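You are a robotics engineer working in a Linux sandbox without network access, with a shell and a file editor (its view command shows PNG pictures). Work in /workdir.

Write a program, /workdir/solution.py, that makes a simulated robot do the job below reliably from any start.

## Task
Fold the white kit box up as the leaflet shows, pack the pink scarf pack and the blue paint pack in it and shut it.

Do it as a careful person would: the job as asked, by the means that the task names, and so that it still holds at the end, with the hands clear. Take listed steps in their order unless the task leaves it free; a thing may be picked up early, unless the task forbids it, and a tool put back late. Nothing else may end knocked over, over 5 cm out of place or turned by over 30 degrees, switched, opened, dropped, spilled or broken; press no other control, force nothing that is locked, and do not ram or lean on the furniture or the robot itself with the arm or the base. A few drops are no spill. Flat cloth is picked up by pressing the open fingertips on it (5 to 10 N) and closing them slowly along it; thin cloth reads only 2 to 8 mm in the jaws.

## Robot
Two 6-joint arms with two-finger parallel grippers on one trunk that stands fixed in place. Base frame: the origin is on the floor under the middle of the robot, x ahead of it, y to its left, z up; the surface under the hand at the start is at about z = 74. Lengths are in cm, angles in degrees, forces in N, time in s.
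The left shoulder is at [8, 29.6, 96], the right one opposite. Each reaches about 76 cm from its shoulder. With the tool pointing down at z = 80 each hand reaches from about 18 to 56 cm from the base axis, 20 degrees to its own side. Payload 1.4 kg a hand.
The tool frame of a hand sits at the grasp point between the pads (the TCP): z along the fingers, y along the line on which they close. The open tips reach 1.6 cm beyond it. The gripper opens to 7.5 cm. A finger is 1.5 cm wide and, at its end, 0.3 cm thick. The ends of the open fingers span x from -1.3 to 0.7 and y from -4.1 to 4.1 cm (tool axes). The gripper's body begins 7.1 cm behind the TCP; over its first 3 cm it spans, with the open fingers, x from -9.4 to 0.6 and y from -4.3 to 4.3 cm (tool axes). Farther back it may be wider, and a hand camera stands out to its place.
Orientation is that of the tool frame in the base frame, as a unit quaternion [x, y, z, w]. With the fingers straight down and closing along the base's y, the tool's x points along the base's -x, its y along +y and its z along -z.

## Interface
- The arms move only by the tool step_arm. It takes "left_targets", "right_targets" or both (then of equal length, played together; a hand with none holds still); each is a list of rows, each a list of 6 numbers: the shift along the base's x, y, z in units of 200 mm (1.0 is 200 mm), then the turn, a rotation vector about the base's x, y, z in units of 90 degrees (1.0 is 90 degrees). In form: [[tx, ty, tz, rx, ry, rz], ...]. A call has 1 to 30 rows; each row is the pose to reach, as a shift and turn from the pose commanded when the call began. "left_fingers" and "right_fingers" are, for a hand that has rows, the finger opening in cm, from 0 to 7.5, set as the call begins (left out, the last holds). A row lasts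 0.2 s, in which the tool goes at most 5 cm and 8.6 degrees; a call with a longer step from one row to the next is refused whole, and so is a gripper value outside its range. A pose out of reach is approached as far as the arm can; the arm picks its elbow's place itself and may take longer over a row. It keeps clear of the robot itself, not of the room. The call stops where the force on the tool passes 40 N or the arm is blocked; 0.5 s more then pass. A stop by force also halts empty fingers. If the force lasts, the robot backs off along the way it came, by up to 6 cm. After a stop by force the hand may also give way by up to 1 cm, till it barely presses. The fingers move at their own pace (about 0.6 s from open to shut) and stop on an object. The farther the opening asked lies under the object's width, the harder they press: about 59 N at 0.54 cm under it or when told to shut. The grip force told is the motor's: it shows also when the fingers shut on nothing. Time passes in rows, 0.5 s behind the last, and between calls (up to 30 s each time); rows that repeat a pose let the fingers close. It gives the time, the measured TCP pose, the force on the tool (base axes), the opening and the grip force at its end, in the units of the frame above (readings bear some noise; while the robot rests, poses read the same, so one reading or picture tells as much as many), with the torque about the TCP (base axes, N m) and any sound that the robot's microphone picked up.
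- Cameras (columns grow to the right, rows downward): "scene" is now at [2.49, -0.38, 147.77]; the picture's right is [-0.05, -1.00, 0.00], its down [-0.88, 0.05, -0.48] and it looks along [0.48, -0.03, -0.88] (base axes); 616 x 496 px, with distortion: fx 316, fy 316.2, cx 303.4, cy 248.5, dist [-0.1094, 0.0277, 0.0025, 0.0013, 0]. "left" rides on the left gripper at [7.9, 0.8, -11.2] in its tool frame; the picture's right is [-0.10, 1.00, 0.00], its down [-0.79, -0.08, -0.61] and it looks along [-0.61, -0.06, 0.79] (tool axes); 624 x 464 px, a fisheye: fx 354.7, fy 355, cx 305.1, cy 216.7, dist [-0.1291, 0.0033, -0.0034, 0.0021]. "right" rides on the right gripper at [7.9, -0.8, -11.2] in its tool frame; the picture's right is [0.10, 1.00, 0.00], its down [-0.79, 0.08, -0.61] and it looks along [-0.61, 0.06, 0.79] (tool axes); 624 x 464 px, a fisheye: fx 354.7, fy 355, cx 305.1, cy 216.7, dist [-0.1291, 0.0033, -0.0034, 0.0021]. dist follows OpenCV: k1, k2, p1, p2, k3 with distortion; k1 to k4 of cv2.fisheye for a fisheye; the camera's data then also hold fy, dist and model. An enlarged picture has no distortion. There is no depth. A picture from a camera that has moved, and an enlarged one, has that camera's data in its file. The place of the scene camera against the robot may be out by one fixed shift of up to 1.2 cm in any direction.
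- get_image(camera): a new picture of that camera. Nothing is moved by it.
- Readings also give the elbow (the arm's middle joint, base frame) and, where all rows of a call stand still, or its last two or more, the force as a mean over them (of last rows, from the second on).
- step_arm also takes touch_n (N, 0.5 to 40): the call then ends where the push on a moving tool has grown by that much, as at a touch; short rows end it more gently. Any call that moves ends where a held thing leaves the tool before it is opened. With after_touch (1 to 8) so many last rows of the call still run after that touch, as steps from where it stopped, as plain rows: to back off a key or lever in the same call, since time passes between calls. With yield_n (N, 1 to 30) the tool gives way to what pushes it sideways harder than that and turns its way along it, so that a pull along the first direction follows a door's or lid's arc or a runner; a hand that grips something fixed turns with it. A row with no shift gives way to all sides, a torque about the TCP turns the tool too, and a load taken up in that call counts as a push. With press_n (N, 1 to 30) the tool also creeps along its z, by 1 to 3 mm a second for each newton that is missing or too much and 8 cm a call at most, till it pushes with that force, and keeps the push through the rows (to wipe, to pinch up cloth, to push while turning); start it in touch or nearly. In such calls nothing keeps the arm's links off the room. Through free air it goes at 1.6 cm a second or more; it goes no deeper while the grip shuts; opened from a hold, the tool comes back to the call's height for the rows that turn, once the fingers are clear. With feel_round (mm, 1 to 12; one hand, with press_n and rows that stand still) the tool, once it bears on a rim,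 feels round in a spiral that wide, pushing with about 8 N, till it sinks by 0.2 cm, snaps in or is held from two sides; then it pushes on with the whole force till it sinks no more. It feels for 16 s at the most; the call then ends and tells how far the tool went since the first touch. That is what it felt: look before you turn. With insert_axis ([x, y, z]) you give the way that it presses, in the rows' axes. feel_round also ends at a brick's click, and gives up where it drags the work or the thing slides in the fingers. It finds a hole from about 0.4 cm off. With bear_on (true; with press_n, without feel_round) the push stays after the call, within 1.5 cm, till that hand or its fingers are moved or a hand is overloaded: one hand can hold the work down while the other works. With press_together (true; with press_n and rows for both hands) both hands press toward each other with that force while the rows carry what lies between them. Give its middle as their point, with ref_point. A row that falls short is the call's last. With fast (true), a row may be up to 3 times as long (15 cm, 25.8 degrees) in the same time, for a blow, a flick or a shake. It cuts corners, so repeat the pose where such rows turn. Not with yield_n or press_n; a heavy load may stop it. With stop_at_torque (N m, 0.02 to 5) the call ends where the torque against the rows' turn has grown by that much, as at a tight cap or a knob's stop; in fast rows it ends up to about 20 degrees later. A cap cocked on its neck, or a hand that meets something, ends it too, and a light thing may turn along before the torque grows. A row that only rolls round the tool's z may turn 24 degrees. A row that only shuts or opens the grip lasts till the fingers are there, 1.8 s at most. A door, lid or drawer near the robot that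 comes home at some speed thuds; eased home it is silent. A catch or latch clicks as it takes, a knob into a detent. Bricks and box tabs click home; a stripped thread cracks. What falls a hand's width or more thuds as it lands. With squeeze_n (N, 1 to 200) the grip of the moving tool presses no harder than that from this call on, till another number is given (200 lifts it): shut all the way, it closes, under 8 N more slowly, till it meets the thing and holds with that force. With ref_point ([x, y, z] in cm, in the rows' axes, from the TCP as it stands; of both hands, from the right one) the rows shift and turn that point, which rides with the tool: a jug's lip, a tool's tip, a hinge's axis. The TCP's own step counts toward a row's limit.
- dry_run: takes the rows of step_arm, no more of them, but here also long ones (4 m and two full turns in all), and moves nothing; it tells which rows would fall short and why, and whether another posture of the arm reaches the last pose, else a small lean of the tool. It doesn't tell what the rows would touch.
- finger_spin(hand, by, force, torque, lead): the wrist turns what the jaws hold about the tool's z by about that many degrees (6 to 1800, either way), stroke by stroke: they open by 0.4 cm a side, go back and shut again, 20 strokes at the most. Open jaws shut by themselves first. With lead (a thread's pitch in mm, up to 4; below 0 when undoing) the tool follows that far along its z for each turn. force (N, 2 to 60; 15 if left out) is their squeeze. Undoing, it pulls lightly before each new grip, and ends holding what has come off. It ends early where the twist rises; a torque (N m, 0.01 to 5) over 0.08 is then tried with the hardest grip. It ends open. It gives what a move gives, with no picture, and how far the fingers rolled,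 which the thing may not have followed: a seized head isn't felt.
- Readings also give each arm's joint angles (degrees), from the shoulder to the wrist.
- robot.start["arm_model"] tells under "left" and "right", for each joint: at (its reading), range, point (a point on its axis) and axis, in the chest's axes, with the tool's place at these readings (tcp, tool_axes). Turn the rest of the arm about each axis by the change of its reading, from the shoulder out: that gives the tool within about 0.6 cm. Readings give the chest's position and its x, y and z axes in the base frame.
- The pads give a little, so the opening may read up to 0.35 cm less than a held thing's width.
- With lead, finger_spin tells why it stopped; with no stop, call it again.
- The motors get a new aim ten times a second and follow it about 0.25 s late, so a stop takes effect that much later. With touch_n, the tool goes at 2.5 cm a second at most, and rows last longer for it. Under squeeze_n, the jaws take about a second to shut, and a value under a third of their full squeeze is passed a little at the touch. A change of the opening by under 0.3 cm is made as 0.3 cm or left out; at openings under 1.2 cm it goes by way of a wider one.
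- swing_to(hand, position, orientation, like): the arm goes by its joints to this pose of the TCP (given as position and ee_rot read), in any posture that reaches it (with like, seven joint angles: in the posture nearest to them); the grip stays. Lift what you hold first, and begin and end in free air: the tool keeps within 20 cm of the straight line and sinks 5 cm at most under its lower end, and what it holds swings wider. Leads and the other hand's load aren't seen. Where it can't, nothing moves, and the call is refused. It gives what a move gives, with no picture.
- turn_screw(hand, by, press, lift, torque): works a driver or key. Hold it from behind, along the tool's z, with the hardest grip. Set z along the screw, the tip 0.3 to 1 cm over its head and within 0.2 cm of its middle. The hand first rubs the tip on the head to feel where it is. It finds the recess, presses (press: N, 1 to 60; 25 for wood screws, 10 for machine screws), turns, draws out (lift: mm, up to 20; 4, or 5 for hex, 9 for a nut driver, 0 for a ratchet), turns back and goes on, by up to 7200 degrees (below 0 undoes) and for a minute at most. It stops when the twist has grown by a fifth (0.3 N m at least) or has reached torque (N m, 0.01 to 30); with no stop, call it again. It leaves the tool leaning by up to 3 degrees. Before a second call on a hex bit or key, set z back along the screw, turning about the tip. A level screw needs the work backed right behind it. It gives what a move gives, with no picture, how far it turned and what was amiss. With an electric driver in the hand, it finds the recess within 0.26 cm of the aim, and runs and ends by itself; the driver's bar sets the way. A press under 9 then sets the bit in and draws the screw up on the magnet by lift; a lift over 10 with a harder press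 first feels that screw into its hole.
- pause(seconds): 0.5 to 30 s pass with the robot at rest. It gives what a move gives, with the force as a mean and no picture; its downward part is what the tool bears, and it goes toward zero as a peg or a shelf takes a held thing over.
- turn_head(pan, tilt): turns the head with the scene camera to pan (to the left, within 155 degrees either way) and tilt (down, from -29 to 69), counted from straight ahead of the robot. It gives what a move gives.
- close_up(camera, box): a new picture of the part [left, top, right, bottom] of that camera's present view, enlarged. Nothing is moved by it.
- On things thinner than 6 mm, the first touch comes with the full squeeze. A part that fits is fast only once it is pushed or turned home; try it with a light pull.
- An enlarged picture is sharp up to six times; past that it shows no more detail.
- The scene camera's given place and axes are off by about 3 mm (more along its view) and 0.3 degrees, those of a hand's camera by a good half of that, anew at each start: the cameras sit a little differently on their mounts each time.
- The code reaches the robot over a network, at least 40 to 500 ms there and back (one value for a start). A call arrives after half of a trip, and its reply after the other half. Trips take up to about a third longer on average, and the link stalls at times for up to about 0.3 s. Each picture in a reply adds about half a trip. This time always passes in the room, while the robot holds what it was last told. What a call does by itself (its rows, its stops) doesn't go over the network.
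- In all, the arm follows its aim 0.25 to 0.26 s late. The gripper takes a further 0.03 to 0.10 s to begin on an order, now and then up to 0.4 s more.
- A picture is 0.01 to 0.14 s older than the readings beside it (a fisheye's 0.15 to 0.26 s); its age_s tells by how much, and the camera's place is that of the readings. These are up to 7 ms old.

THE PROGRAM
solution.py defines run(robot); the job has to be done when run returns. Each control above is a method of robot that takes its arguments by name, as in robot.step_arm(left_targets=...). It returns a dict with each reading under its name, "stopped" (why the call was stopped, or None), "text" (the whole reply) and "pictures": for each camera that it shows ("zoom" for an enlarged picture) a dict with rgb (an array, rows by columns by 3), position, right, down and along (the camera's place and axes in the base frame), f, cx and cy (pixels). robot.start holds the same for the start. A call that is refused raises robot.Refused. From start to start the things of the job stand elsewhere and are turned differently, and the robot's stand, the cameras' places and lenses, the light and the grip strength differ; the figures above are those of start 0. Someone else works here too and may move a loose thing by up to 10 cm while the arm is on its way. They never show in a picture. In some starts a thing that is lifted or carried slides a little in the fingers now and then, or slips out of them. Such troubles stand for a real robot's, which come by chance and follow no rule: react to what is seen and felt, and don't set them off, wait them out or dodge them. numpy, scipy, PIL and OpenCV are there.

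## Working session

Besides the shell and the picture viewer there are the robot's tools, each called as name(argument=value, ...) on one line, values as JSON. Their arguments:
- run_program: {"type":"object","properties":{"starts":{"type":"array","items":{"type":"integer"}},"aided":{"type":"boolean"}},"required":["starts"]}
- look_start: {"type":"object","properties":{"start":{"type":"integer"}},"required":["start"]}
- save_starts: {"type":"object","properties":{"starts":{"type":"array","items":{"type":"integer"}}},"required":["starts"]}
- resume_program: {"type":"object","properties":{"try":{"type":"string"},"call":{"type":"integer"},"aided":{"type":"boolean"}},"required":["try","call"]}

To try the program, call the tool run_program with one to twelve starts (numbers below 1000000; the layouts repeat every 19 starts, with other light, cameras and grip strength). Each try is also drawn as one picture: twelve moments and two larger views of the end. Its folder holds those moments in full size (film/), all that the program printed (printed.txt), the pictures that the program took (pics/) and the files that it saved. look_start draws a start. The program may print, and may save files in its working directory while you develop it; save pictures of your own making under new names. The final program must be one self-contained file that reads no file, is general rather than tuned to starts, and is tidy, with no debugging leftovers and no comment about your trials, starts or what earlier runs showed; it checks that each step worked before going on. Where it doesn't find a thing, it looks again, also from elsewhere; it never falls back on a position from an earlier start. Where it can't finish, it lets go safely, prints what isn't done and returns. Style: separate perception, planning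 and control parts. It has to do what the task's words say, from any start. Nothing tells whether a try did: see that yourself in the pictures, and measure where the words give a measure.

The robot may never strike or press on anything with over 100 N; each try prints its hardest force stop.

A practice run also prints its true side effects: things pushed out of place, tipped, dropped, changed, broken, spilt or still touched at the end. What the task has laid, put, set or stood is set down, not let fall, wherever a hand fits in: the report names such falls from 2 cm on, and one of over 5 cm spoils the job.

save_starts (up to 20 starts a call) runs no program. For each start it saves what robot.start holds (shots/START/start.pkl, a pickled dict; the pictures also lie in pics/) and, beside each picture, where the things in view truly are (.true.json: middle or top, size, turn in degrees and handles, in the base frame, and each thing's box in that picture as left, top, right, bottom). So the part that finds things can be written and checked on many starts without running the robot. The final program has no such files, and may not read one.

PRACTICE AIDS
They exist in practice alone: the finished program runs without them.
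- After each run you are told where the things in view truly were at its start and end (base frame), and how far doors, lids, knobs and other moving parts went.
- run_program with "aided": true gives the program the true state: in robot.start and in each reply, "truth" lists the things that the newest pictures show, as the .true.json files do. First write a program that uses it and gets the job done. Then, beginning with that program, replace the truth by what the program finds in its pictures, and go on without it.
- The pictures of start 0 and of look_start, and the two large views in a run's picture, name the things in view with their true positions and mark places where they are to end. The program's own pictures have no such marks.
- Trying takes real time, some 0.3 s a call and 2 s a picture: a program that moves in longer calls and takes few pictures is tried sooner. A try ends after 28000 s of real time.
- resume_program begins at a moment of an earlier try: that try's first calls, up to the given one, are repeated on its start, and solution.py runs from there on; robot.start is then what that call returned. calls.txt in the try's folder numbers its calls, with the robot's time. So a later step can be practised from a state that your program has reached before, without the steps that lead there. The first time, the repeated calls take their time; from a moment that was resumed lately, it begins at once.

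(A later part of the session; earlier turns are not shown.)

```bash
cd /workdir; python3 tools/lg.py 127_start246 t 360 | head -40; echo ------; python3 tools/lg.py 127_start246 t 457 | head -40
```

```text
[360] 483s > raise the front wall left e20 c12 flip=1 pitch=15 at=(13.3 1.8) | hold (-4 -2) e18 c14
 [361] r (-4.0 -2.1 8.5)w0.00 F (2 1 4) box (0.2 -0.2 0.2) -0 
 [363] r (-4.0 -2.1 0.3)w0.00 F (-0 1 2) box (0.2 -0.2 0.1) -0 
 [364] r (-4.1 -2.2 0.2)w0.00 F (-1 2 13) box (0.2 -0.2 0.1) -0 
 [365] l (16.7 1.8 5.6)(19.4 1.8 4.3) F (1 1 1) box (0.2 -0.2 0.1) -0 
 [366] l (16.8 1.7 2.8)(19.5 1.7 1.4) F (0 0 1) box (0.2 -0.2 0.1) -0 
 [367] l (16.7 1.7 1.8)(19.4 1.7 0.4) F (-0 -0 1) box (0.2 -0.2 0.1) -0 
 [368] l (16.9 1.9 1.4)(19.5 1.9 0.1) F (1 -0 4) box (0.2 -0.2 0.1) -0 
 [369] STOP stopped in row 6 (left hand): the force on the tool passed its limit a
 [369] l (15.4 1.7 1.3)(18.2 1.7 0.1) F (0 -1 -1) box (0.2 -0.2 0.2) -0 WT=15
 [370] l (15.4 1.7 1.3)(18.2 1.7 0.1) F (0 5 0) box (0.2 -0.2 0.2) -0 
 [371] r (-3.7 -2.1 0.4)w0.00 F (1 -0 0) box (0.2 -0.2 0.2) -0 
 [372] r (-4.1 -2.1 0.2)w0.00 F (1 1 11) box (0.2 -0.2 0.1) -0 
 [373] l (15.1 1.8 1.3)(17.9 1.8 0.1) F (3 1 5) box (0.2 -0.2 0.1) -0 
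 [375] l (1.6 2.0 5.3)(4.6 2.0 5.2) F (1 0 5) box (0.2 -0.2 0.1) -0 FW=90 IW=12 WT=82
 [377] l (9.6 1.9 8.0)(12.4 1.9 6.9) F (-0 -3 -0) box (0.2 -0.2 0.1) -0 FW=51 IW=2 WT=46
 [378] l (9.6 2.0 11.9)(12.4 2.0 10.8) F (1 5 -2) box (0.2 -0.2 0.1) -0 
 [379] l (39.9 23.9 22.4)(42.6 25.4 22.4) F (-0 -2 -1) box (0.2 -0.2 0.1) -0 
 [380] r (-4.1 -1.9 8.1)w0.00 F (-0 -0 -1) box (0.2 -0.2 0.1) -0 
 [381] r (-25.5 -11.6 22.2)w0.00 F (1 2 -3) box (0.2 -0.2 0.1) -0 
[382] 504s =: at (30.3 -9.9 61.1) err (-0.2 -0.0 0.1) FW=46/51 WT=52/46 IW=7/2
------
[457] 605s > pack the blue paint pack left e17 c-0 grasp=[0, 5, 0] 
 [458] l (25.4 -6.5 7.1)(31.6 -2.6 7.0) F (-2 11 0) box (0.2 -0.2 0.1) -0 
 [460] l (25.5 -6.5 0.7)(31.8 -2.5 0.7) F (-2 11 2) box (0.2 -0.2 0.1) -0 
 [461] l (27.0 -5.5 0.6)(30.3 -3.4 0.6) F (-1 -2 1) box (0.2 -0.2 0.1) -0 
 [462] l (26.9 -5.3 6.3)(30.2 -3.1 6.4) F (0 6 -2) box (0.2 -0.2 0.1) -0 
 [463] STOP stopped in row 6 (left hand): the held thing left the tool; the comman
 [463] l (14.7 -5.7 9.9)(16.4 -5.1 9.8) F (0 3 -0) box (0.2 -0.2 0.1) -0 
 [464] l (15.4 -5.5 9.9)w0.00 F (-2 -11 0) box (0.2 -0.2 0.1) -0 
 [465] r (-25.8 -11.9 22.4)w0.00 F (0 0 -1) box (0.2 -0.2 0.1) -0 
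 PRINT pack the blue paint pack: stopped in row 6 (left hand): the held thing left the tool; the commanded pose is now the measured one; looking again
 [466] l (15.4 -5.5 9.8)w0.00 F (-0 -1 0) box (0.2 -0.2 0.1) -0 
 [467] l (15.3 -5.4 10.5)w0.00 F (0 13 -1) box (0.2 -0.2 0.1) -0 
 [468] l (15.3 -6.3 12.8)w0.00 F (-2 -8 0) box (0.2 -0.2 0.1) -0 
 [469] l (40.9 24.9 22.3)w0.00 F (2 -4 2) box (0.2 -0.2 0.1) -0 
[470] 615s =: at (30.4 -9.8 61.1) err (-0.2 -0.1 0.1) WT=72/88
```

```bash
cd /workdir; cat tools/build.py; cat /tmp/u.py; python3 tools/lb.py 127_start246 | head -80
```

```text
#!/usr/bin/env python3
"""build.py final | dev [key=value ...] [resume=TRY:CALL] [extra=file]"""
import sys,glob,pickle,base64,py_compile
text=''.join(open(f).read() for f in sorted(glob.glob('/workdir/src/[0-9]_*.py')))
if sys.argv[1]=='dev':
    cfg={}
    for a in sys.argv[2:]:
        k,v=a.split('=',1);cfg[k]=int(v) if v.isdigit() else v
    if 'resume' in cfg:
        t,n=cfg.pop('resume').split(':');S=pickle.load(open(f'/workdir/runs/{t}/states.pkl','rb'))
        assert int(n) in S,list(S);cfg['state']=base64.b64encode(pickle.dumps(S[int(n)])).decode()
    extra=open(cfg.pop('extra')).read() if 'extra' in cfg else ''
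    text+=f'\nCONFIG = {cfg!r}\n'+open('/workdir/tools/overlay.py').read()+extra
open('/workdir/solution.py','w').write(text);py_compile.compile('/workdir/solution.py',doraise=True)
import ast,re,collections
src=open('/workdir/solution.py').read(); t=ast.parse(src)
words=collections.Counter(re.findall(r'[A-Za-z_]\w*',src))
names=set()
for n in ast.walk(t):
    if isinstance(n,(ast.FunctionDef,ast.ClassDef)): names.add(n.name)
    if isinstance(n,ast.Name) and isinstance(n.ctx,ast.Store): names.add(n.id)
    if isinstance(n,ast.Attribute) and isinstance(n.ctx,ast.Store): names.add(n.attr)
    if isinstance(n,ast.alias): names.add(n.asname or n.name)
print('once:',[n for n in names if words[n]<2])
for f in ast.walk(t):
    if isinstance(f,ast.FunctionDef):
        loads={n.id for n in ast.walk(f) if isinstance(n,ast.Name) and isinstance(n.ctx,ast.Load)}
        st={n.id for n in ast.walk(f) if isinstance(n,ast.Name) and isinstance(n.ctx,ast.Store)}-loads-{'_'}
        ar={a.arg for a in f.args.args}-loads-{'self','box','scene','eyes','hand','way'}
        if st or ar: print(f.name,f.lineno,st,ar)
L=src.split('\n'); print(len(L),collections.Counter(min(len(l)//10*10,150) for l in L if len(l)>120))
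print('nodoc',[n.name for n in t.body if isinstance(n,(ast.FunctionDef,ast.ClassDef)) and not ast.get_docstring(n)])
127_start246 => @(36 -15 27) lRS6 lRS30 RS^ cRS lLS11 [146 lLS32 !STOP[154] the held thing left t] LS^ cLS RBE cRBE LBE cLBE lwalltop19 RFE cRFE slide@(30 -10 61) LFE cLFE [360 raisefront !STOP[369] the force on the tool]    MOVED pink (48 10) (45 16) (46 16) rollfrontover pressfront packpink    MOVED pink (45 16) (32 -8) (32 -8) drawbluenearer [457 packblue !STOP[463] the held thing left t]    MOVED blue (48 13) (46 8) (47 8) packblue    MOVED blue (46 7) (29 -13) (29 -13) slide@(42 2 67) lflap24 [516 flap^ !STOP[523] the force on the tool] lRW19 lRW39 RW^ cRW [597 lLW19 LW=28/19] [610 LW^ !STOP[617] the held thing left t] cLW raiselid [669 shutlid !STOP[685] the held thing left t !! The box is folded, packed and shut. BW=98/88 L=79/94 F=76/86]
```

```bash
cd /workdir; python3 tools/build.py final; python3 /tmp/u.py; awk 'length>120' solution.py | wc -l; grep -n -i -E "trial|debug|run [0-9]|start [0-9]|TODO|XXX|earlier|truth|open\(|pickle|imwrite" solution.py | head -20; grep -n "print(" solution.py
```

```text
once: ['__getitem__', 'run']
feet 2036 set() {'straddle'}
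feet 2426 set() {'v'}
feet 2476 set() {'v'}
2807 Counter()
nodoc ['dot', 'norm', 'unit', 'sin', 'cos', 'atan', 'wrap', 'turn', 'turn_vector', 'shoulder', 'gravity_torque', 'both_sides', 'placed', 'cover', 'balls', 'mirrored', 'packs_apart', 'blueness', 'sample', 'certainty', 'angles_of', 'in_world', 'in_frame', 'raised', 'drawn_back', 'pushing', 'run']
0
2759:            print(f'{step}: {reason}; looking again')
2803:        print('The box is folded, packed and shut.')
2806:        print(f'Stopped: {trouble}. Not done: {", ".join(job.undone())}.')
```

run_program(starts=[400,401,402,403,404,405,406,407,408,409])

```text
start 400: the program ran to its end; ended at 1340 s after 775 calls; force stops 0; side effects: none; picture: runs/128_start400/film.png
truly, at the start (base frame, cm): white kit box middle [34.0, -1.7, 74.1], turned 152.0 degrees; pink scarf pack middle [58.5, 13.2, 75.0], turned 55.0 degrees; white kit box inside top [34.0, -1.9, 74.3], turned 152.0 degrees; blue paint pack middle [66.4, -2.8, 74.9], turned -13.0 degrees; white kit box left back ear middle [38.9, -16.4, 74.1], turned to 0.0 degrees (shut 90.0, open 0.0); white kit box right front ear middle [29.3, 13.1, 74.1], turned to -0.0 degrees (shut 90.0, open 0.0); kit box leaflet middle [51.0, -28.3, 87.3], turned -131.0 degrees; white kit box inner wall middle [41.8, 12.8, 74.1], turned to -0.0 degrees (shut 90.0, open 0.0); white kit box back wall middle [29.0, -11.2, 74.1], turned to -0.0 degrees (shut 90.0, open 0.0); white kit box wall top middle [40.5, 10.3, 74.1], turned to -0.0 degrees (shut 90.0, open 0.0); white kit box left lid wing middle [32.9, -25.2, 74.1], turned to 0.0 degrees (shut 90.0, open 0.0); white kit box front wall middle [39.1, 7.7, 74.1], turned to -0.0 degrees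 (shut 90.0, open 0.0); white kit box left side middle [43.9, -7.0, 74.1], turned to 0.0 degrees (shut 90.0, open 0.0); white kit box lid middle [24.1, -20.1, 74.1], turned to 0.0 degrees (shut 90.0, open 0.0); white kit box right side middle [24.2, 3.6, 74.1], turned to 0.0 degrees (shut 90.0, open 0.0); white kit box right back ear middle [19.1, -5.8, 74.1], turned to 0.0 degrees (shut 90.0, open 0.0)
truly, at the end (base frame, cm): white kit box middle [42.3, 8.8, 74.1], turned 161.0 degrees; pink scarf pack middle [39.0, 9.3, 75.3], turned -106.0 degrees; white kit box inside top [42.3, 8.6, 74.3], turned 161.0 degrees; blue paint pack middle [46.4, 7.1, 75.2], turned -106.0 degrees; kit box leaflet middle [51.0, -28.3, 87.3], turned -131.0 degrees; white kit box right front ear middle [39.5, 18.0, 76.7], turned to 89.6 degrees (shut 90.0, open 0.0); white kit box wall top middle [44.9, 16.2, 79.3], turned to 84.7 degrees (shut 90.0, open 0.0); white kit box front wall middle [45.0, 16.5, 76.7], turned to 89.5 degrees (shut 90.0, open 0.0); white kit box right side middle [34.1, 11.6, 76.7], turned to 89.7 degrees (shut 90.0, open 0.0); white kit box inner wall middle [44.8, 15.8, 76.8], turned to 94.4 degrees (shut 90.0, open 0.0); white kit box right lid wing middle [34.5, 11.0, 77.0], turned to 90.5 degrees (shut 90.0, open 0.0); white kit box lid flap middle [44.6, 15.4, 76.7], turned to 85.6 degrees (shut 90.0, open 0.0); white kit box lid middle [42.1, 8.1, 79.0], turned to 94.2 degrees (shut 90.0, open 0.0); white kit box right back ear middle [34.3, 3.2, 76.7], turned to 89.5 degrees (shut 90.0, open 0.0); white kit box left lid wing middle [49.9, 5.7, 77.0], turned to 91.1 degrees (shut 90.0, open 0.0); white kit box back wall middle [39.7, 0.9, 76.7], turned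 to 87.6 degrees (shut 90.0, open 0.0)
truly, parts that move: white kit box left back ear turns from 90 (shut) to 0 (open) degrees: 0 at the start, -18.8 to 147 on the way, 86 at the end; white kit box right front ear turns from 90 (shut) to 0 (open) degrees: -0 at the start, -24.4 to 149.2 on the way, 89.6 at the end; white kit box inner wall turns from 90 (shut) to 0 (open) degrees: -0 at the start, -0.1 to 107.3 on the way, 94.4 at the end; white kit box back wall turns from 90 (shut) to 0 (open) degrees: -0 at the start, -8.7 to 90.5 on the way, 87.6 at the end; white kit box wall top turns from 90 (shut) to 0 (open) degrees: -0 at the start, -0.4 to 98.4 on the way, 84.7 at the end; white kit box left lid wing turns from 90 (shut) to 0 (open) degrees: 0 at the start, 0 to 154.2 on the way, 91.1 at the end; white kit box front wall turns from 90 (shut) to 0 (open) degrees: -0 at the start, -14.1 to 90.6 on the way, 89.5 at the end; white kit box left side turns from 90 (shut) to 0 (open) degrees: 0 at the start, 0 to 142.9 on the way, 89 at the end
fold the left side up: the right fingers read 0.00 cm; looking again
The box is folded, packed and shut.

start 401: the program ran to its end; ended at 1583 s after 939 calls; force stops 0; side effects: none; picture: runs/128_start401/film.png
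truly, at the start (base frame, cm): white kit box middle [30.8, -15.2, 74.1], turned 140.0 degrees; pink scarf pack middle [40.7, 10.3, 75.0], turned 8.0 degrees; white kit box inside top [30.7, -15.3, 74.3], turned 140.0 degrees; blue paint pack middle [58.4, 0.1, 74.9], turned 98.0 degrees; kit box leaflet middle [47.5, -31.2, 87.3], turned -130.0 degrees; white kit box left side middle [39.4, -22.3, 74.1], turned to -0.0 degrees (shut 90.0, open 0.0); white kit box right front ear middle [29.1, 0.3, 74.1], turned to -0.0 degrees (shut 90.0, open 0.0); white kit box back wall middle [23.9, -23.4, 74.1], turned to 0.0 degrees (shut 90.0, open 0.0); white kit box left back ear middle [32.5, -30.5, 74.1], turned to 0.0 degrees (shut 90.0, open 0.0); white kit box front wall middle [37.6, -6.9, 74.1], turned to -0.0 degrees (shut 90.0, open 0.0); white kit box left front ear middle [46.3, -14.1, 74.2], turned to -0.0 degrees (shut 90.0, open 0.0); white kit box wall top middle [39.5, -4.7, 74.1], turned to -0.0 degrees (shut 90.0, open 0.0); white kit box inner wall middle [41.3, -2.5, 74.1], turned to 0.0 degrees (shut 90.0, open 0.0); white kit box right side middle [22.2, -8.0, 74.1], turned to -0.0 degrees (shut 90.0, open 0.0); white kit box right back ear middle [15.3, -16.2, 74.1], turned to 0.0 degrees (shut 90.0, open 0.0); white kit box lid middle [17.4, -31.2, 74.1], turned to 0.0 degrees (shut 90.0, open 0.0)
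truly, at the end (base frame, cm): white kit box middle [42.5, 6.5, 74.1], turned 160.0 degrees; pink scarf pack middle [38.9, 7.2, 75.3], turned -110.0 degrees; white kit box inside top [42.5, 6.4, 74.3], turned 160.0 degrees; blue paint pack middle [46.1, 5.2, 75.2], turned 68.0 degrees; kit box leaflet middle [47.5, -31.2, 87.3], turned -130.0 degrees; white kit box right front ear middle [39.9, 15.9, 76.7], turned to 89.6 degrees (shut 90.0, open 0.0); white kit box wall top middle [45.3, 13.9, 79.3], turned to 83.6 degrees (shut 90.0, open 0.0); white kit box right side middle [34.4, 9.6, 76.7], turned to 89.7 degrees (shut 90.0, open 0.0); white kit box front wall middle [45.4, 14.2, 76.7], turned to 89.5 degrees (shut 90.0, open 0.0); white kit box right lid wing middle [34.7, 9.0, 76.9], turned to 91.4 degrees (shut 90.0, open 0.0); white kit box inner wall middle [45.1, 13.6, 76.8], turned to 95.6 degrees (shut 90.0, open 0.0); white kit box lid flap middle [45.0, 13.1, 76.5], turned to 85.0 degrees (shut 90.0, open 0.0); white kit box lid middle [42.3, 5.9, 78.9], turned to 94.8 degrees (shut 90.0, open 0.0); white kit box right back ear middle [34.4, 1.2, 76.7], turned to 89.5 degrees (shut 90.0, open 0.0); white kit box back wall middle [39.6, -1.2, 76.7], turned to 87.7 degrees (shut 90.0, open 0.0)
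truly, parts that move: white kit box left side turns from 90 (shut) to 0 (open) degrees: -0 at the start, -0 to 143.3 on the way, 89 at the end; white kit box right front ear turns from 90 (shut) to 0 (open) degrees: -0 at the start, -27.9 to 149.5 on the way, 89.6 at the end; white kit box back wall turns from 90 (shut) to 0 (open) degrees: 0 at the start, -4.5 to 90.5 on the way, 87.7 at the end; white kit box left back ear turns from 90 (shut) to 0 (open) degrees: 0 at the start, -19.9 to 147 on the way, 85.9 at the end; white kit box front wall turns from 90 (shut) to 0 (open) degrees: -0 at the start, -12.6 to 90.5 on the way, 89.5 at the end; white kit box left front ear turns from 90 (shut) to 0 (open) degrees: -0 at the start, -19.9 to 148.7 on the way, 89.6 at the end; white kit box wall top turns from 90 (shut) to 0 (open) degrees: -0 at the start, -0.2 to 98.3 on the way, 83.6 at the end; white kit box inner wall turns from 90 (shut) to 0 (open) degrees: 0 at the start, 0 to 106.7 on the way, 95.6 at the end
fold the left side up: the right fingers read 0.00 cm; looking again
fold the left wing up: the right fingers read 0.00 cm; looking again
The box is folded, packed and shut.

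start 402: the program ran to its end; ended at 1214 s after 681 calls; force stops 0; side effects: none; picture: runs/128_start402/film.png
truly, at the start (base frame, cm): white kit box middle [37.0, -15.9, 74.1], turned 117.0 degrees; pink scarf pack middle [47.4, 8.2, 75.0], turned -151.0 degrees; white kit box inside top [36.9, -16.0, 74.3], turned 117.0 degrees; blue paint pack middle [64.7, 6.3, 74.9], turned -66.0 degrees; white kit box back wall middle [27.5, -20.8, 74.1], turned to -0.0 degrees (shut 90.0, open 0.0); white kit box left back ear middle [32.7, -30.8, 74.1], turned to 0.0 degrees (shut 90.0, open 0.0); white kit box left side middle [42.2, -25.9, 74.1], turned to 0.0 degrees (shut 90.0, open 0.0); white kit box lid middle [18.4, -25.5, 74.1], turned to 0.0 degrees (shut 90.0, open 0.0); white kit box right back ear middle [22.4, -10.9, 74.1], turned to 0.0 degrees (shut 90.0, open 0.0); white kit box left lid wing middle [22.8, -34.7, 74.1], turned to 0.0 degrees (shut 90.0, open 0.0); white kit box right side middle [31.9, -6.0, 74.1], turned to 0.0 degrees (shut 90.0, open 0.0); kit box leaflet middle [46.4, -44.2, 87.3], turned -140.0 degrees; white kit box front wall middle [46.5, -11.0, 74.1], turned to -0.0 degrees (shut 90.0, open 0.0); white kit box left front ear middle [51.7, -20.9, 74.1], turned to -0.0 degrees (shut 90.0, open 0.0); white kit box right lid wing middle [13.5, -16.6, 74.1], turned to 0.0 degrees (shut 90.0, open 0.0); white kit box wall top middle [49.1, -9.7, 74.1], turned to -0.0 degrees (shut 90.0, open 0.0)
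truly, at the end (base frame, cm): white kit box middle [45.3, -1.2, 74.1], turned 150.0 degrees; white kit box inside top [45.2, -1.4, 74.3], turned 150.0 degrees; blue paint pack middle [48.6, -3.3, 75.2], turned 61.0 degrees; kit box leaflet middle [46.4, -44.2, 87.3], turned -140.0 degrees; white kit box back wall middle [41.2, -8.4, 76.7], turned to 87.7 degrees (shut 90.0, open 0.0); white kit box left back ear middle [46.5, -10.9, 76.7], turned to 89.5 degrees (shut 90.0, open 0.0); white kit box right back ear middle [36.4, -5.1, 76.7], turned to 89.5 degrees (shut 90.0, open 0.0); white kit box right side middle [37.8, 3.1, 76.7], turned to 89.7 degrees (shut 90.0, open 0.0); white kit box right lid wing middle [38.1, 2.4, 77.0], turned to 92.0 degrees (shut 90.0, open 0.0); white kit box wall top middle [49.2, 5.6, 79.2], turned to 91.6 degrees (shut 90.0, open 0.0); white kit box front wall middle [49.4, 5.9, 76.7], turned to 89.4 degrees (shut 90.0, open 0.0); white kit box inner wall middle [49.1, 5.2, 76.7], turned to 87.6 degrees (shut 90.0, open 0.0); white kit box lid flap middle [48.8, 4.8, 76.5], turned to 85.1 degrees (shut 90.0, open 0.0); white kit box lid middle [45.0, -1.9, 78.9], turned to 94.7 degrees (shut 90.0, open 0.0)
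truly, parts that move: white kit box back wall turns from 90 (shut) to 0 (open) degrees: -0 at the start, -7.1 to 90.5 on the way, 87.7 at the end; white kit box left back ear turns from 90 (shut) to 0 (open) degrees: 0 at the start, -25.5 to 147.7 on the way, 89.5 at the end; white kit box left side turns from 90 (shut) to 0 (open) degrees: 0 at the start, 0 to 145.4 on the way, 89.7 at the end; white kit box lid turns from 90 (shut) to 0 (open) degrees: 0 at the start, -0.5 to 94.8 on the way, 94.7 at the end; white kit box right back ear turns from 90 (shut) to 0 (open) degrees: 0 at the start, -25.3 to 149.6 on the way, 89.5 at the end; white kit box left lid wing turns from 90 (shut) to 0 (open) degrees: 0 at the start, 0 to 152.6 on the way, 90.5 at the end; white kit box right side turns from 90 (shut) to 0 (open) degrees: 0 at the start, 0 to 145.3 on the way, 89.7 at the end; white kit box front wall turns from 90 (shut) to 0 (open) degrees: -0 at the start, -9.6 to 90.6 on the way, 89.4 at the end
lift the wall top: stopped in row 4 (right hand): the arm was blocked (hand on something outside); the commanded pose is now the measured one; looking again
The box is folded, packed and shut.

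start 403: the program ran to its end; ended at 1355 s after 778 calls; force stops 0; side effects: none; picture: runs/128_start403/film.png
truly, at the start (base frame, cm): white kit box middle [38.9, -6.0, 74.1], turned 109.0 degrees; pink scarf pack middle [56.4, 13.8, 75.0], turned -49.0 degrees; white kit box inside top [38.8, -6.0, 74.3], turned 109.0 degrees; blue paint pack middle [70.2, 9.5, 74.9], turned 57.0 degrees; white kit box back wall middle [28.8, -9.5, 74.1], turned to -0.0 degrees (shut 90.0, open 0.0); white kit box right side middle [35.2, 4.6, 74.1], turned to 0.0 degrees (shut 90.0, open 0.0); white kit box right front ear middle [45.4, 8.2, 74.1], turned to -0.0 degrees (shut 90.0, open 0.0); white kit box left back ear middle [32.5, -20.0, 74.1], turned to 0.0 degrees (shut 90.0, open 0.0); white kit box lid middle [19.2, -12.8, 74.1], turned to -0.0 degrees (shut 90.0, open 0.0); white kit box left side middle [42.6, -16.6, 74.1], turned to -0.0 degrees (shut 90.0, open 0.0); white kit box right back ear middle [25.2, 1.1, 74.1], turned to 0.0 degrees (shut 90.0, open 0.0); white kit box left lid wing middle [22.2, -22.5, 74.1], turned to 0.0 degrees (shut 90.0, open 0.0); white kit box right lid wing middle [15.5, -3.3, 74.1], turned to 0.0 degrees (shut 90.0, open 0.0); white kit box front wall middle [49.1, -2.4, 74.1], turned to -0.0 degrees (shut 90.0, open 0.0); white kit box left front ear middle [52.7, -13.0, 74.1], turned to -0.0 degrees (shut 90.0, open 0.0); white kit box wall top middle [51.8, -1.5, 74.1], turned to -0.0 degrees (shut 90.0, open 0.0)
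truly, at the end (base frame, cm): white kit box middle [41.7, 2.9, 74.1], turned 154.0 degrees; blue paint pack middle [45.0, 1.0, 75.2], turned -117.0 degrees; kit box leaflet middle [47.5, -39.6, 87.3], turned -144.0 degrees; white kit box right front ear middle [39.9, 12.5, 76.7], turned to 89.6 degrees (shut 90.0, open 0.0); white kit box wall top middle [45.1, 10.0, 79.3], turned to 86.1 degrees (shut 90.0, open 0.0); white kit box right side middle [33.9, 6.7, 76.7], turned to 89.7 degrees (shut 90.0, open 0.0); white kit box right lid wing middle [34.1, 6.0, 76.9], turned to 91.9 degrees (shut 90.0, open 0.0); white kit box front wall middle [45.2, 10.3, 76.7], turned to 89.4 degrees (shut 90.0, open 0.0); white kit box inner wall middle [44.9, 9.6, 76.8], turned to 93.1 degrees (shut 90.0, open 0.0); white kit box lid flap middle [44.7, 9.2, 76.5], turned to 85.0 degrees (shut 90.0, open 0.0); white kit box back wall middle [38.1, -4.5, 76.7], turned to 87.7 degrees (shut 90.0, open 0.0); white kit box right back ear middle [33.0, -1.6, 76.7], turned to 89.6 degrees (shut 90.0, open 0.0); white kit box lid middle [41.3, 2.3, 78.9], turned to 94.8 degrees (shut 90.0, open 0.0)
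truly, parts that move: white kit box back wall turns from 90 (shut) to 0 (open) degrees: -0 at the start, -12.1 to 90.5 on the way, 87.7 at the end; white kit box right side turns from 90 (shut) to 0 (open) degrees: 0 at the start, 0 to 143.4 on the way, 89.7 at the end; white kit box right front ear turns from 90 (shut) to 0 (open) degrees: -0 at the start, -20.2 to 149.6 on the way, 89.6 at the end; white kit box left back ear turns from 90 (shut) to 0 (open) degrees: 0 at the start, -21 to 148.7 on the way, 89.6 at the end; white kit box lid turns from 90 (shut) to 0 (open) degrees: -0 at the start, -1.4 to 94.8 on the way, 94.8 at the end; white kit box left side turns from 90 (shut) to 0 (open) degrees: -0 at the start, -0 to 143.7 on the way, 89.7 at the end; white kit box right back ear turns from 90 (shut) to 0 (open) degrees: 0 at the start, -20.1 to 149.7 on the way, 89.6 at the end; white kit box left lid wing turns from 90 (shut) to 0 (open) degrees: 0 at the start, 0 to 154.8 on the way, 91.6 at the end
lift the wall top: stopped in row 4 (left hand): the arm was blocked (hand on something outside); the commanded pose is now the measured one; looking again
fold the left wing up: the right fingers read 0.84 cm; looking again
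The box is folded, packed and shut.

start 404: the program ran to its end; ended at 1322 s after 741 calls; force stops 0; side effects: none; picture: runs/128_start404/film.png
truly, at the start (base frame, cm): white kit box middle [29.2, -6.3, 74.1], turned 153.0 degrees; pink scarf pack middle [47.8, 17.4, 75.0], turned -142.0 degrees; white kit box inside top [29.1, -6.4, 74.3], turned 153.0 degrees; blue paint pack middle [58.3, 6.4, 74.9], turned -163.0 degrees; white kit box back wall middle [24.3, -15.8, 74.1], turned to -0.0 degrees (shut 90.0, open 0.0); white kit box left side middle [39.2, -11.3, 74.1], turned to 0.0 degrees (shut 90.0, open 0.0); white kit box left back ear middle [34.3, -20.8, 74.1], turned to 0.0 degrees (shut 90.0, open 0.0); white kit box front wall middle [34.0, 3.3, 74.1], turned to -0.0 degrees (shut 90.0, open 0.0); white kit box right side middle [19.2, -1.2, 74.1], turned to 0.0 degrees (shut 90.0, open 0.0); white kit box right back ear middle [14.4, -10.7, 74.1], turned to 0.0 degrees (shut 90.0, open 0.0); white kit box left front ear middle [44.0, -1.7, 74.1], turned to -0.0 degrees (shut 90.0, open 0.0); white kit box lid middle [19.7, -24.9, 74.1], turned to 0.0 degrees (shut 90.0, open 0.0); white kit box wall top middle [35.3, 5.9, 74.1], turned to -0.0 degrees (shut 90.0, open 0.0); white kit box left lid wing middle [28.6, -29.8, 74.1], turned to 0.0 degrees (shut 90.0, open 0.0); white kit box inner wall middle [36.6, 8.4, 74.1], turned to -0.0 degrees (shut 90.0, open 0.0); white kit box right front ear middle [24.0, 8.4, 74.1], turned to -0.0 degrees (shut 90.0, open 0.0)
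truly, at the end (base frame, cm): white kit box middle [39.8, 13.1, 74.1], turned 164.0 degrees; blue paint pack middle [36.2, 13.6, 75.2], turned -105.0 degrees; kit box leaflet middle [40.1, -41.6, 87.3], turned -125.0 degrees; white kit box right front ear middle [36.5, 22.2, 76.7], turned to 89.6 degrees (shut 90.0, open 0.0); white kit box wall top middle [42.0, 20.6, 79.3], turned to 88.8 degrees (shut 90.0, open 0.0); white kit box front wall middle [42.1, 21.0, 76.7], turned to 89.4 degrees (shut 90.0, open 0.0); white kit box inner wall middle [41.9, 20.3, 76.8], turned to 90.4 degrees (shut 90.0, open 0.0); white kit box right side middle [31.5, 15.5, 76.7], turned to 89.7 degrees (shut 90.0, open 0.0); white kit box lid flap middle [41.8, 19.8, 76.5], turned to 85.0 degrees (shut 90.0, open 0.0); white kit box right lid wing middle [31.9, 14.9, 77.0], turned to 91.9 degrees (shut 90.0, open 0.0); white kit box lid middle [39.6, 12.4, 78.9], turned to 94.7 degrees (shut 90.0, open 0.0); white kit box right back ear middle [32.1, 7.2, 76.7], turned to 89.5 degrees (shut 90.0, open 0.0); white kit box left lid wing middle [47.6, 10.4, 77.0], turned to 89.4 degrees (shut 90.0, open 0.0); white kit box left side middle [48.2, 10.7, 76.7], turned to 89.7 degrees (shut 90.0, open 0.0); white kit box back wall middle [37.5, 5.2, 76.7], turned to 87.7 degrees (shut 90.0, open 0.0)
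truly, parts that move: white kit box back wall turns from 90 (shut) to 0 (open) degrees: -0 at the start, -2.2 to 90.5 on the way, 87.7 at the end; white kit box left side turns from 90 (shut) to 0 (open) degrees: 0 at the start, 0 to 141.9 on the way, 89.7 at the end; white kit box left back ear turns from 90 (shut) to 0 (open) degrees: 0 at the start, -17.3 to 146.8 on the way, 89.5 at the end; white kit box front wall turns from 90 (shut) to 0 (open) degrees: -0 at the start, -13 to 90.6 on the way, 89.4 at the end; white kit box right side turns from 90 (shut) to 0 (open) degrees: 0 at the start, 0 to 144.1 on the way, 89.7 at the end; white kit box right back ear turns from 90 (shut) to 0 (open) degrees: 0 at the start, -22.1 to 147.4 on the way, 89.5 at the end; white kit box left front ear turns from 90 (shut) to 0 (open) degrees: -0 at the start, -17.3 to 149.4 on the way, 89.6 at the end; white kit box lid turns from 90 (shut) to 0 (open) degrees: 0 at the start, -0.6 to 94.7 on the way, 94.7 at the end
The box is folded, packed and shut.

start 405: the program ran to its end; ended at 1279 s after 738 calls; force stops 0; side effects: none; picture: runs/128_start405/film.png
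truly, at the start (base frame, cm): white kit box middle [32.1, -19.9, 74.1], turned 111.0 degrees; pink scarf pack middle [49.9, 10.9, 75.0], turned 33.0 degrees; white kit box inside top [31.9, -20.0, 74.3], turned 111.0 degrees; blue paint pack middle [59.4, 4.5, 74.9], turned 163.0 degrees; white kit box left side middle [36.1, -30.4, 74.1], turned to -0.0 degrees (shut 90.0, open 0.0); white kit box back wall middle [22.0, -23.7, 74.1], turned to -0.0 degrees (shut 90.0, open 0.0); white kit box front wall middle [42.1, -16.1, 74.1], turned to -0.0 degrees (shut 90.0, open 0.0); white kit box left back ear middle [26.1, -34.2, 74.1], turned to 0.0 degrees (shut 90.0, open 0.0); white kit box right side middle [28.1, -9.4, 74.1], turned to 0.0 degrees (shut 90.0, open 0.0); white kit box left front ear middle [46.1, -26.6, 74.1], turned to -0.0 degrees (shut 90.0, open 0.0); white kit box wall top middle [44.8, -15.1, 74.1], turned to -0.0 degrees (shut 90.0, open 0.0); white kit box right back ear middle [18.1, -13.3, 74.1], turned to 0.0 degrees (shut 90.0, open 0.0); white kit box inner wall middle [47.5, -14.1, 74.1], turned to -0.0 degrees (shut 90.0, open 0.0); white kit box right front ear middle [38.1, -5.6, 74.1], turned to -0.0 degrees (shut 90.0, open 0.0); white kit box lid middle [12.5, -27.4, 74.1], turned to -0.0 degrees (shut 90.0, open 0.0); white kit box left lid wing middle [15.8, -37.0, 74.1], turned to 0.0 degrees (shut 90.0, open 0.0)
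truly, at the end (base frame, cm): white kit box middle [45.0, -5.9, 74.1], turned 154.0 degrees; white kit box inside top [44.9, -6.1, 74.3], turned 154.0 degrees; blue paint pack middle [48.3, -7.7, 75.2], turned -116.0 degrees; kit box leaflet middle [46.7, -49.0, 87.3], turned -144.0 degrees; white kit box back wall middle [41.4, -13.3, 76.7], turned to 87.7 degrees (shut 90.0, open 0.0); white kit box right back ear middle [36.3, -10.4, 76.7], turned to 89.5 degrees (shut 90.0, open 0.0); white kit box lid middle [44.7, -6.6, 79.0], turned to 94.4 degrees (shut 90.0, open 0.0); white kit box right lid wing middle [37.5, -2.7, 77.0], turned to 92.3 degrees (shut 90.0, open 0.0); white kit box left lid wing middle [52.1, -10.0, 77.0], turned to 90.7 degrees (shut 90.0, open 0.0); white kit box right front ear middle [43.4, 3.6, 76.7], turned to 89.6 degrees (shut 90.0, open 0.0); white kit box right side middle [37.3, -2.1, 76.7], turned to 89.7 degrees (shut 90.0, open 0.0); white kit box left side middle [52.8, -9.8, 76.7], turned to 89.7 degrees (shut 90.0, open 0.0)
truly, parts that move: white kit box left side turns from 90 (shut) to 0 (open) degrees: -0 at the start, -0 to 145.3 on the way, 89.7 at the end; white kit box back wall turns from 90 (shut) to 0 (open) degrees: -0 at the start, -3.7 to 90.5 on the way, 87.7 at the end; white kit box front wall turns from 90 (shut) to 0 (open) degrees: -0 at the start, -13.8 to 90.5 on the way, 89.5 at the end; white kit box left back ear turns from 90 (shut) to 0 (open) degrees: 0 at the start, -25.1 to 147.4 on the way, 89.5 at the end; white kit box right side turns from 90 (shut) to 0 (open) degrees: 0 at the start, 0 to 143.3 on the way, 89.7 at the end; white kit box left front ear turns from 90 (shut) to 0 (open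) degrees: -0 at the start, -25.2 to 149.5 on the way, 89.6 at the end; white kit box wall top turns from 90 (shut) to 0 (open) degrees: -0 at the start, -0.1 to 97.5 on the way, 84.8 at the end; white kit box right back ear turns from 90 (shut) to 0 (open) degrees: 0 at the start, -20 to 147.9 on the way, 89.5 at the end
lift the wall top: stopped in row 4 (right hand): the arm was blocked (hand on something outside); the commanded pose is now the measured one; looking again
The box is folded, packed and shut.

start 406: the program ran to its end; ended at 1356 s after 766 calls; force stops 1, the hardest at 40 N; side effects: none; picture: runs/128_start406/film.png
truly, at the start (base frame, cm): white kit box middle [36.0, -9.8, 74.1], turned 112.0 degrees; pink scarf pack middle [51.8, 14.3, 75.0], turned 13.0 degrees; white kit box inside top [35.9, -9.9, 74.3], turned 112.0 degrees; blue paint pack middle [72.9, 7.3, 74.9], turned -24.0 degrees; white kit box right front ear middle [41.8, 4.6, 74.1], turned to -0.0 degrees (shut 90.0, open 0.0); white kit box back wall middle [26.1, -13.9, 74.1], turned to -0.0 degrees (shut 90.0, open 0.0); white kit box right side middle [31.8, 0.6, 74.1], turned to 0.0 degrees (shut 90.0, open 0.0); white kit box left back ear middle [30.4, -24.2, 74.1], turned to 0.0 degrees (shut 90.0, open 0.0); white kit box left side middle [40.3, -20.2, 74.1], turned to -0.0 degrees (shut 90.0, open 0.0); white kit box right back ear middle [21.9, -3.5, 74.1], turned to 0.0 degrees (shut 90.0, open 0.0); white kit box lid middle [16.6, -17.7, 74.1], turned to 0.0 degrees (shut 90.0, open 0.0); white kit box left lid wing middle [20.2, -27.3, 74.1], turned to 0.0 degrees (shut 90.0, open 0.0); white kit box front wall middle [46.0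, -5.8, 74.1], turned to -0.0 degrees (shut 90.0, open 0.0); white kit box right lid wing middle [12.5, -8.4, 74.1], turned to 0.0 degrees (shut 90.0, open 0.0); white kit box left front ear middle [50.2, -16.1, 74.1], turned to -0.0 degrees (shut 90.0, open 0.0); white kit box wall top middle [48.6, -4.7, 74.1], turned to -0.0 degrees (shut 90.0, open 0.0)
truly, at the end (base frame, cm): white kit box middle [42.0, 3.4, 74.1], turned 158.0 degrees; white kit box inside top [42.0, 3.2, 74.3], turned 158.0 degrees; blue paint pack middle [45.6, 1.3, 75.2], turned -112.0 degrees; white kit box right front ear middle [39.8, 12.8, 76.7], turned to 89.6 degrees (shut 90.0, open 0.0); kit box leaflet middle [60.0, -30.3, 87.3], turned -129.0 degrees; white kit box wall top middle [45.1, 10.6, 79.3], turned to 86.3 degrees (shut 90.0, open 0.0); white kit box right side middle [34.0, 6.7, 76.7], turned to 89.7 degrees (shut 90.0, open 0.0); white kit box front wall middle [45.2, 10.9, 76.7], turned to 89.4 degrees (shut 90.0, open 0.0); white kit box right lid wing middle [34.3, 6.1, 77.0], turned to 90.6 degrees (shut 90.0, open 0.0); white kit box inner wall middle [44.9, 10.3, 76.8], turned to 92.8 degrees (shut 90.0, open 0.0); white kit box lid flap middle [44.7, 9.8, 76.5], turned to 85.2 degrees (shut 90.0, open 0.0); white kit box back wall middle [38.9, -4.3, 76.7], turned to 87.7 degrees (shut 90.0, open 0.0); white kit box left back ear middle [44.4, -6.1, 76.7], turned to 89.5 degrees (shut 90.0, open 0.0); white kit box lid middle [41.8, 2.7, 78.9], turned to 94.6 degrees (shut 90.0, open 0.0); white kit box right back ear middle [33.7, -1.7, 76.7], turned to 89.5 degrees (shut 90.0, open 0.0); desk fan plug middle [28.9, -82.6, 88.0], turned -135.0 degrees
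truly, parts that move: white kit box right front ear turns from 90 (shut) to 0 (open) degrees: -0 at the start, -25.8 to 149.7 on the way, 89.6 at the end; white kit box back wall turns from 90 (shut) to 0 (open) degrees: -0 at the start, -1.5 to 90.5 on the way, 87.7 at the end; white kit box right side turns from 90 (shut) to 0 (open) degrees: 0 at the start, 0 to 145.5 on the way, 89.7 at the end; white kit box left back ear turns from 90 (shut) to 0 (open) degrees: 0 at the start, -22 to 146.2 on the way, 89.5 at the end; white kit box left side turns from 90 (shut) to 0 (open) degrees: -0 at the start, -0 to 144.1 on the way, 89.7 at the end; white kit box right back ear turns from 90 (shut) to 0 (open) degrees: 0 at the start, -25.8 to 148.4 on the way, 89.5 at the end; white kit box lid turns from 90 (shut) to 0 (open) degrees: 0 at the start, -1.4 to 94.6 on the way, 94.6 at the end; white kit box left lid wing turns from 90 (shut) to 0 (open) degrees: 0 at the start, 0 to 153.5 on the way, 90.8 at the end
fold the right wing up: the right fingers read 0.00 cm; looking again
fold the left wing up: the right fingers read 0.00 cm; looking again
The box is folded, packed and shut.

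start 407: the program ran to its end; ended at 1379 s after 727 calls; force stops 0; side effects: none; picture: runs/128_start407/film.png
truly, at the start (base frame, cm): white kit box middle [32.1, 0.0, 74.1], turned 148.0 degrees; pink scarf pack middle [39.0, 31.5, 75.0], turned 95.0 degrees; white kit box inside top [32.0, -0.2, 74.3], turned 148.0 degrees; blue paint pack middle [49.5, 24.0, 74.9], turned -176.0 degrees; white kit box right front ear middle [28.4, 15.0, 74.1], turned to -0.0 degrees (shut 90.0, open 0.0); white kit box back wall middle [26.3, -9.1, 74.1], turned to -0.0 degrees (shut 90.0, open 0.0); white kit box inner wall middle [40.9, 13.9, 74.1], turned to -0.0 degrees (shut 90.0, open 0.0); white kit box right back ear middle [16.9, -3.1, 74.1], turned to 0.0 degrees (shut 90.0, open 0.0); white kit box wall top middle [39.4, 11.5, 74.1], turned to -0.0 degrees (shut 90.0, open 0.0); white kit box right side middle [22.6, 6.0, 74.1], turned to 0.0 degrees (shut 90.0, open 0.0); white kit box front wall middle [37.8, 9.0, 74.1], turned to -0.0 degrees (shut 90.0, open 0.0); white kit box left back ear middle [35.8, -15.0, 74.1], turned to 0.0 degrees (shut 90.0, open 0.0); white kit box lid middle [20.9, -17.7, 74.1], turned to -0.0 degrees (shut 90.0, open 0.0); white kit box left side middle [41.5, -6.0, 74.1], turned to -0.0 degrees (shut 90.0, open 0.0); white kit box right lid wing middle [12.1, -12.5, 74.1], turned to 0.0 degrees (shut 90.0, open 0.0); white kit box left lid wing middle [29.3, -23.4, 74.1], turned to 0.0 degrees (shut 90.0, open 0.0)
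truly, at the end (base frame, cm): white kit box middle [32.8, -9.6, 74.1], turned 176.0 degrees; white kit box inside top [32.8, -9.7, 74.3], turned 176.0 degrees; blue paint pack middle [36.6, -9.8, 75.2], turned 85.0 degrees; white kit box back wall middle [32.3, -17.8, 76.7], turned to 87.7 degrees (shut 90.0, open 0.0); white kit box right back ear middle [26.5, -17.0, 76.7], turned to 89.5 degrees (shut 90.0, open 0.0); white kit box lid middle [32.8, -10.3, 78.9], turned to 94.6 degrees (shut 90.0, open 0.0); white kit box right lid wing middle [24.7, -9.5, 77.0], turned to 91.7 degrees (shut 90.0, open 0.0); white kit box right side middle [24.2, -9.0, 76.7], turned to 89.7 degrees (shut 90.0, open 0.0); white kit box left lid wing middle [40.9, -10.5, 77.0], turned to 90.5 degrees (shut 90.0, open 0.0); white kit box left side middle [41.5, -10.1, 76.7], turned to 89.7 degrees (shut 90.0, open 0.0); white kit box wall top middle [33.3, -1.7, 79.3], turned to 84.5 degrees (shut 90.0, open 0.0); white kit box lid flap middle [33.3, -2.6, 76.5], turned to 85.2 degrees (shut 90.0, open 0.0); white kit box inner wall middle [33.3, -2.1, 76.8], turned to 94.6 degrees (shut 90.0, open 0.0); white kit box right front ear middle [27.6, -1.4, 76.7], turned to 89.6 degrees (shut 90.0, open 0.0); white kit box front wall middle [33.3, -1.4, 76.7], turned to 89.5 degrees (shut 90.0, open 0.0)
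truly, parts that move: white kit box right front ear turns from 90 (shut) to 0 (open) degrees: -0 at the start, -27.9 to 149.3 on the way, 89.6 at the end; white kit box back wall turns from 90 (shut) to 0 (open) degrees: -0 at the start, -3.8 to 90.5 on the way, 87.7 at the end; white kit box inner wall turns from 90 (shut) to 0 (open) degrees: -0 at the start, -0 to 108.4 on the way, 94.6 at the end; white kit box right back ear turns from 90 (shut) to 0 (open) degrees: 0 at the start, -27.9 to 148.8 on the way, 89.5 at the end; white kit box wall top turns from 90 (shut) to 0 (open) degrees: -0 at the start, -0.3 to 97.5 on the way, 84.5 at the end; white kit box right side turns from 90 (shut) to 0 (open) degrees: 0 at the start, 0 to 146.5 on the way, 89.7 at the end; white kit box front wall turns from 90 (shut) to 0 (open) degrees: -0 at the start, -0.6 to 90.5 on the way, 89.5 at the end; white kit box left back ear turns from 90 (shut) to 0 (open) degrees: 0 at the start, -27.9 to 149.7 on the way, 89.5 at the end
The box is folded, packed and shut.

start 408: the program ran to its end; ended at 1461 s after 711 calls; force stops 0; side effects: none; picture: runs/128_start408/film.png
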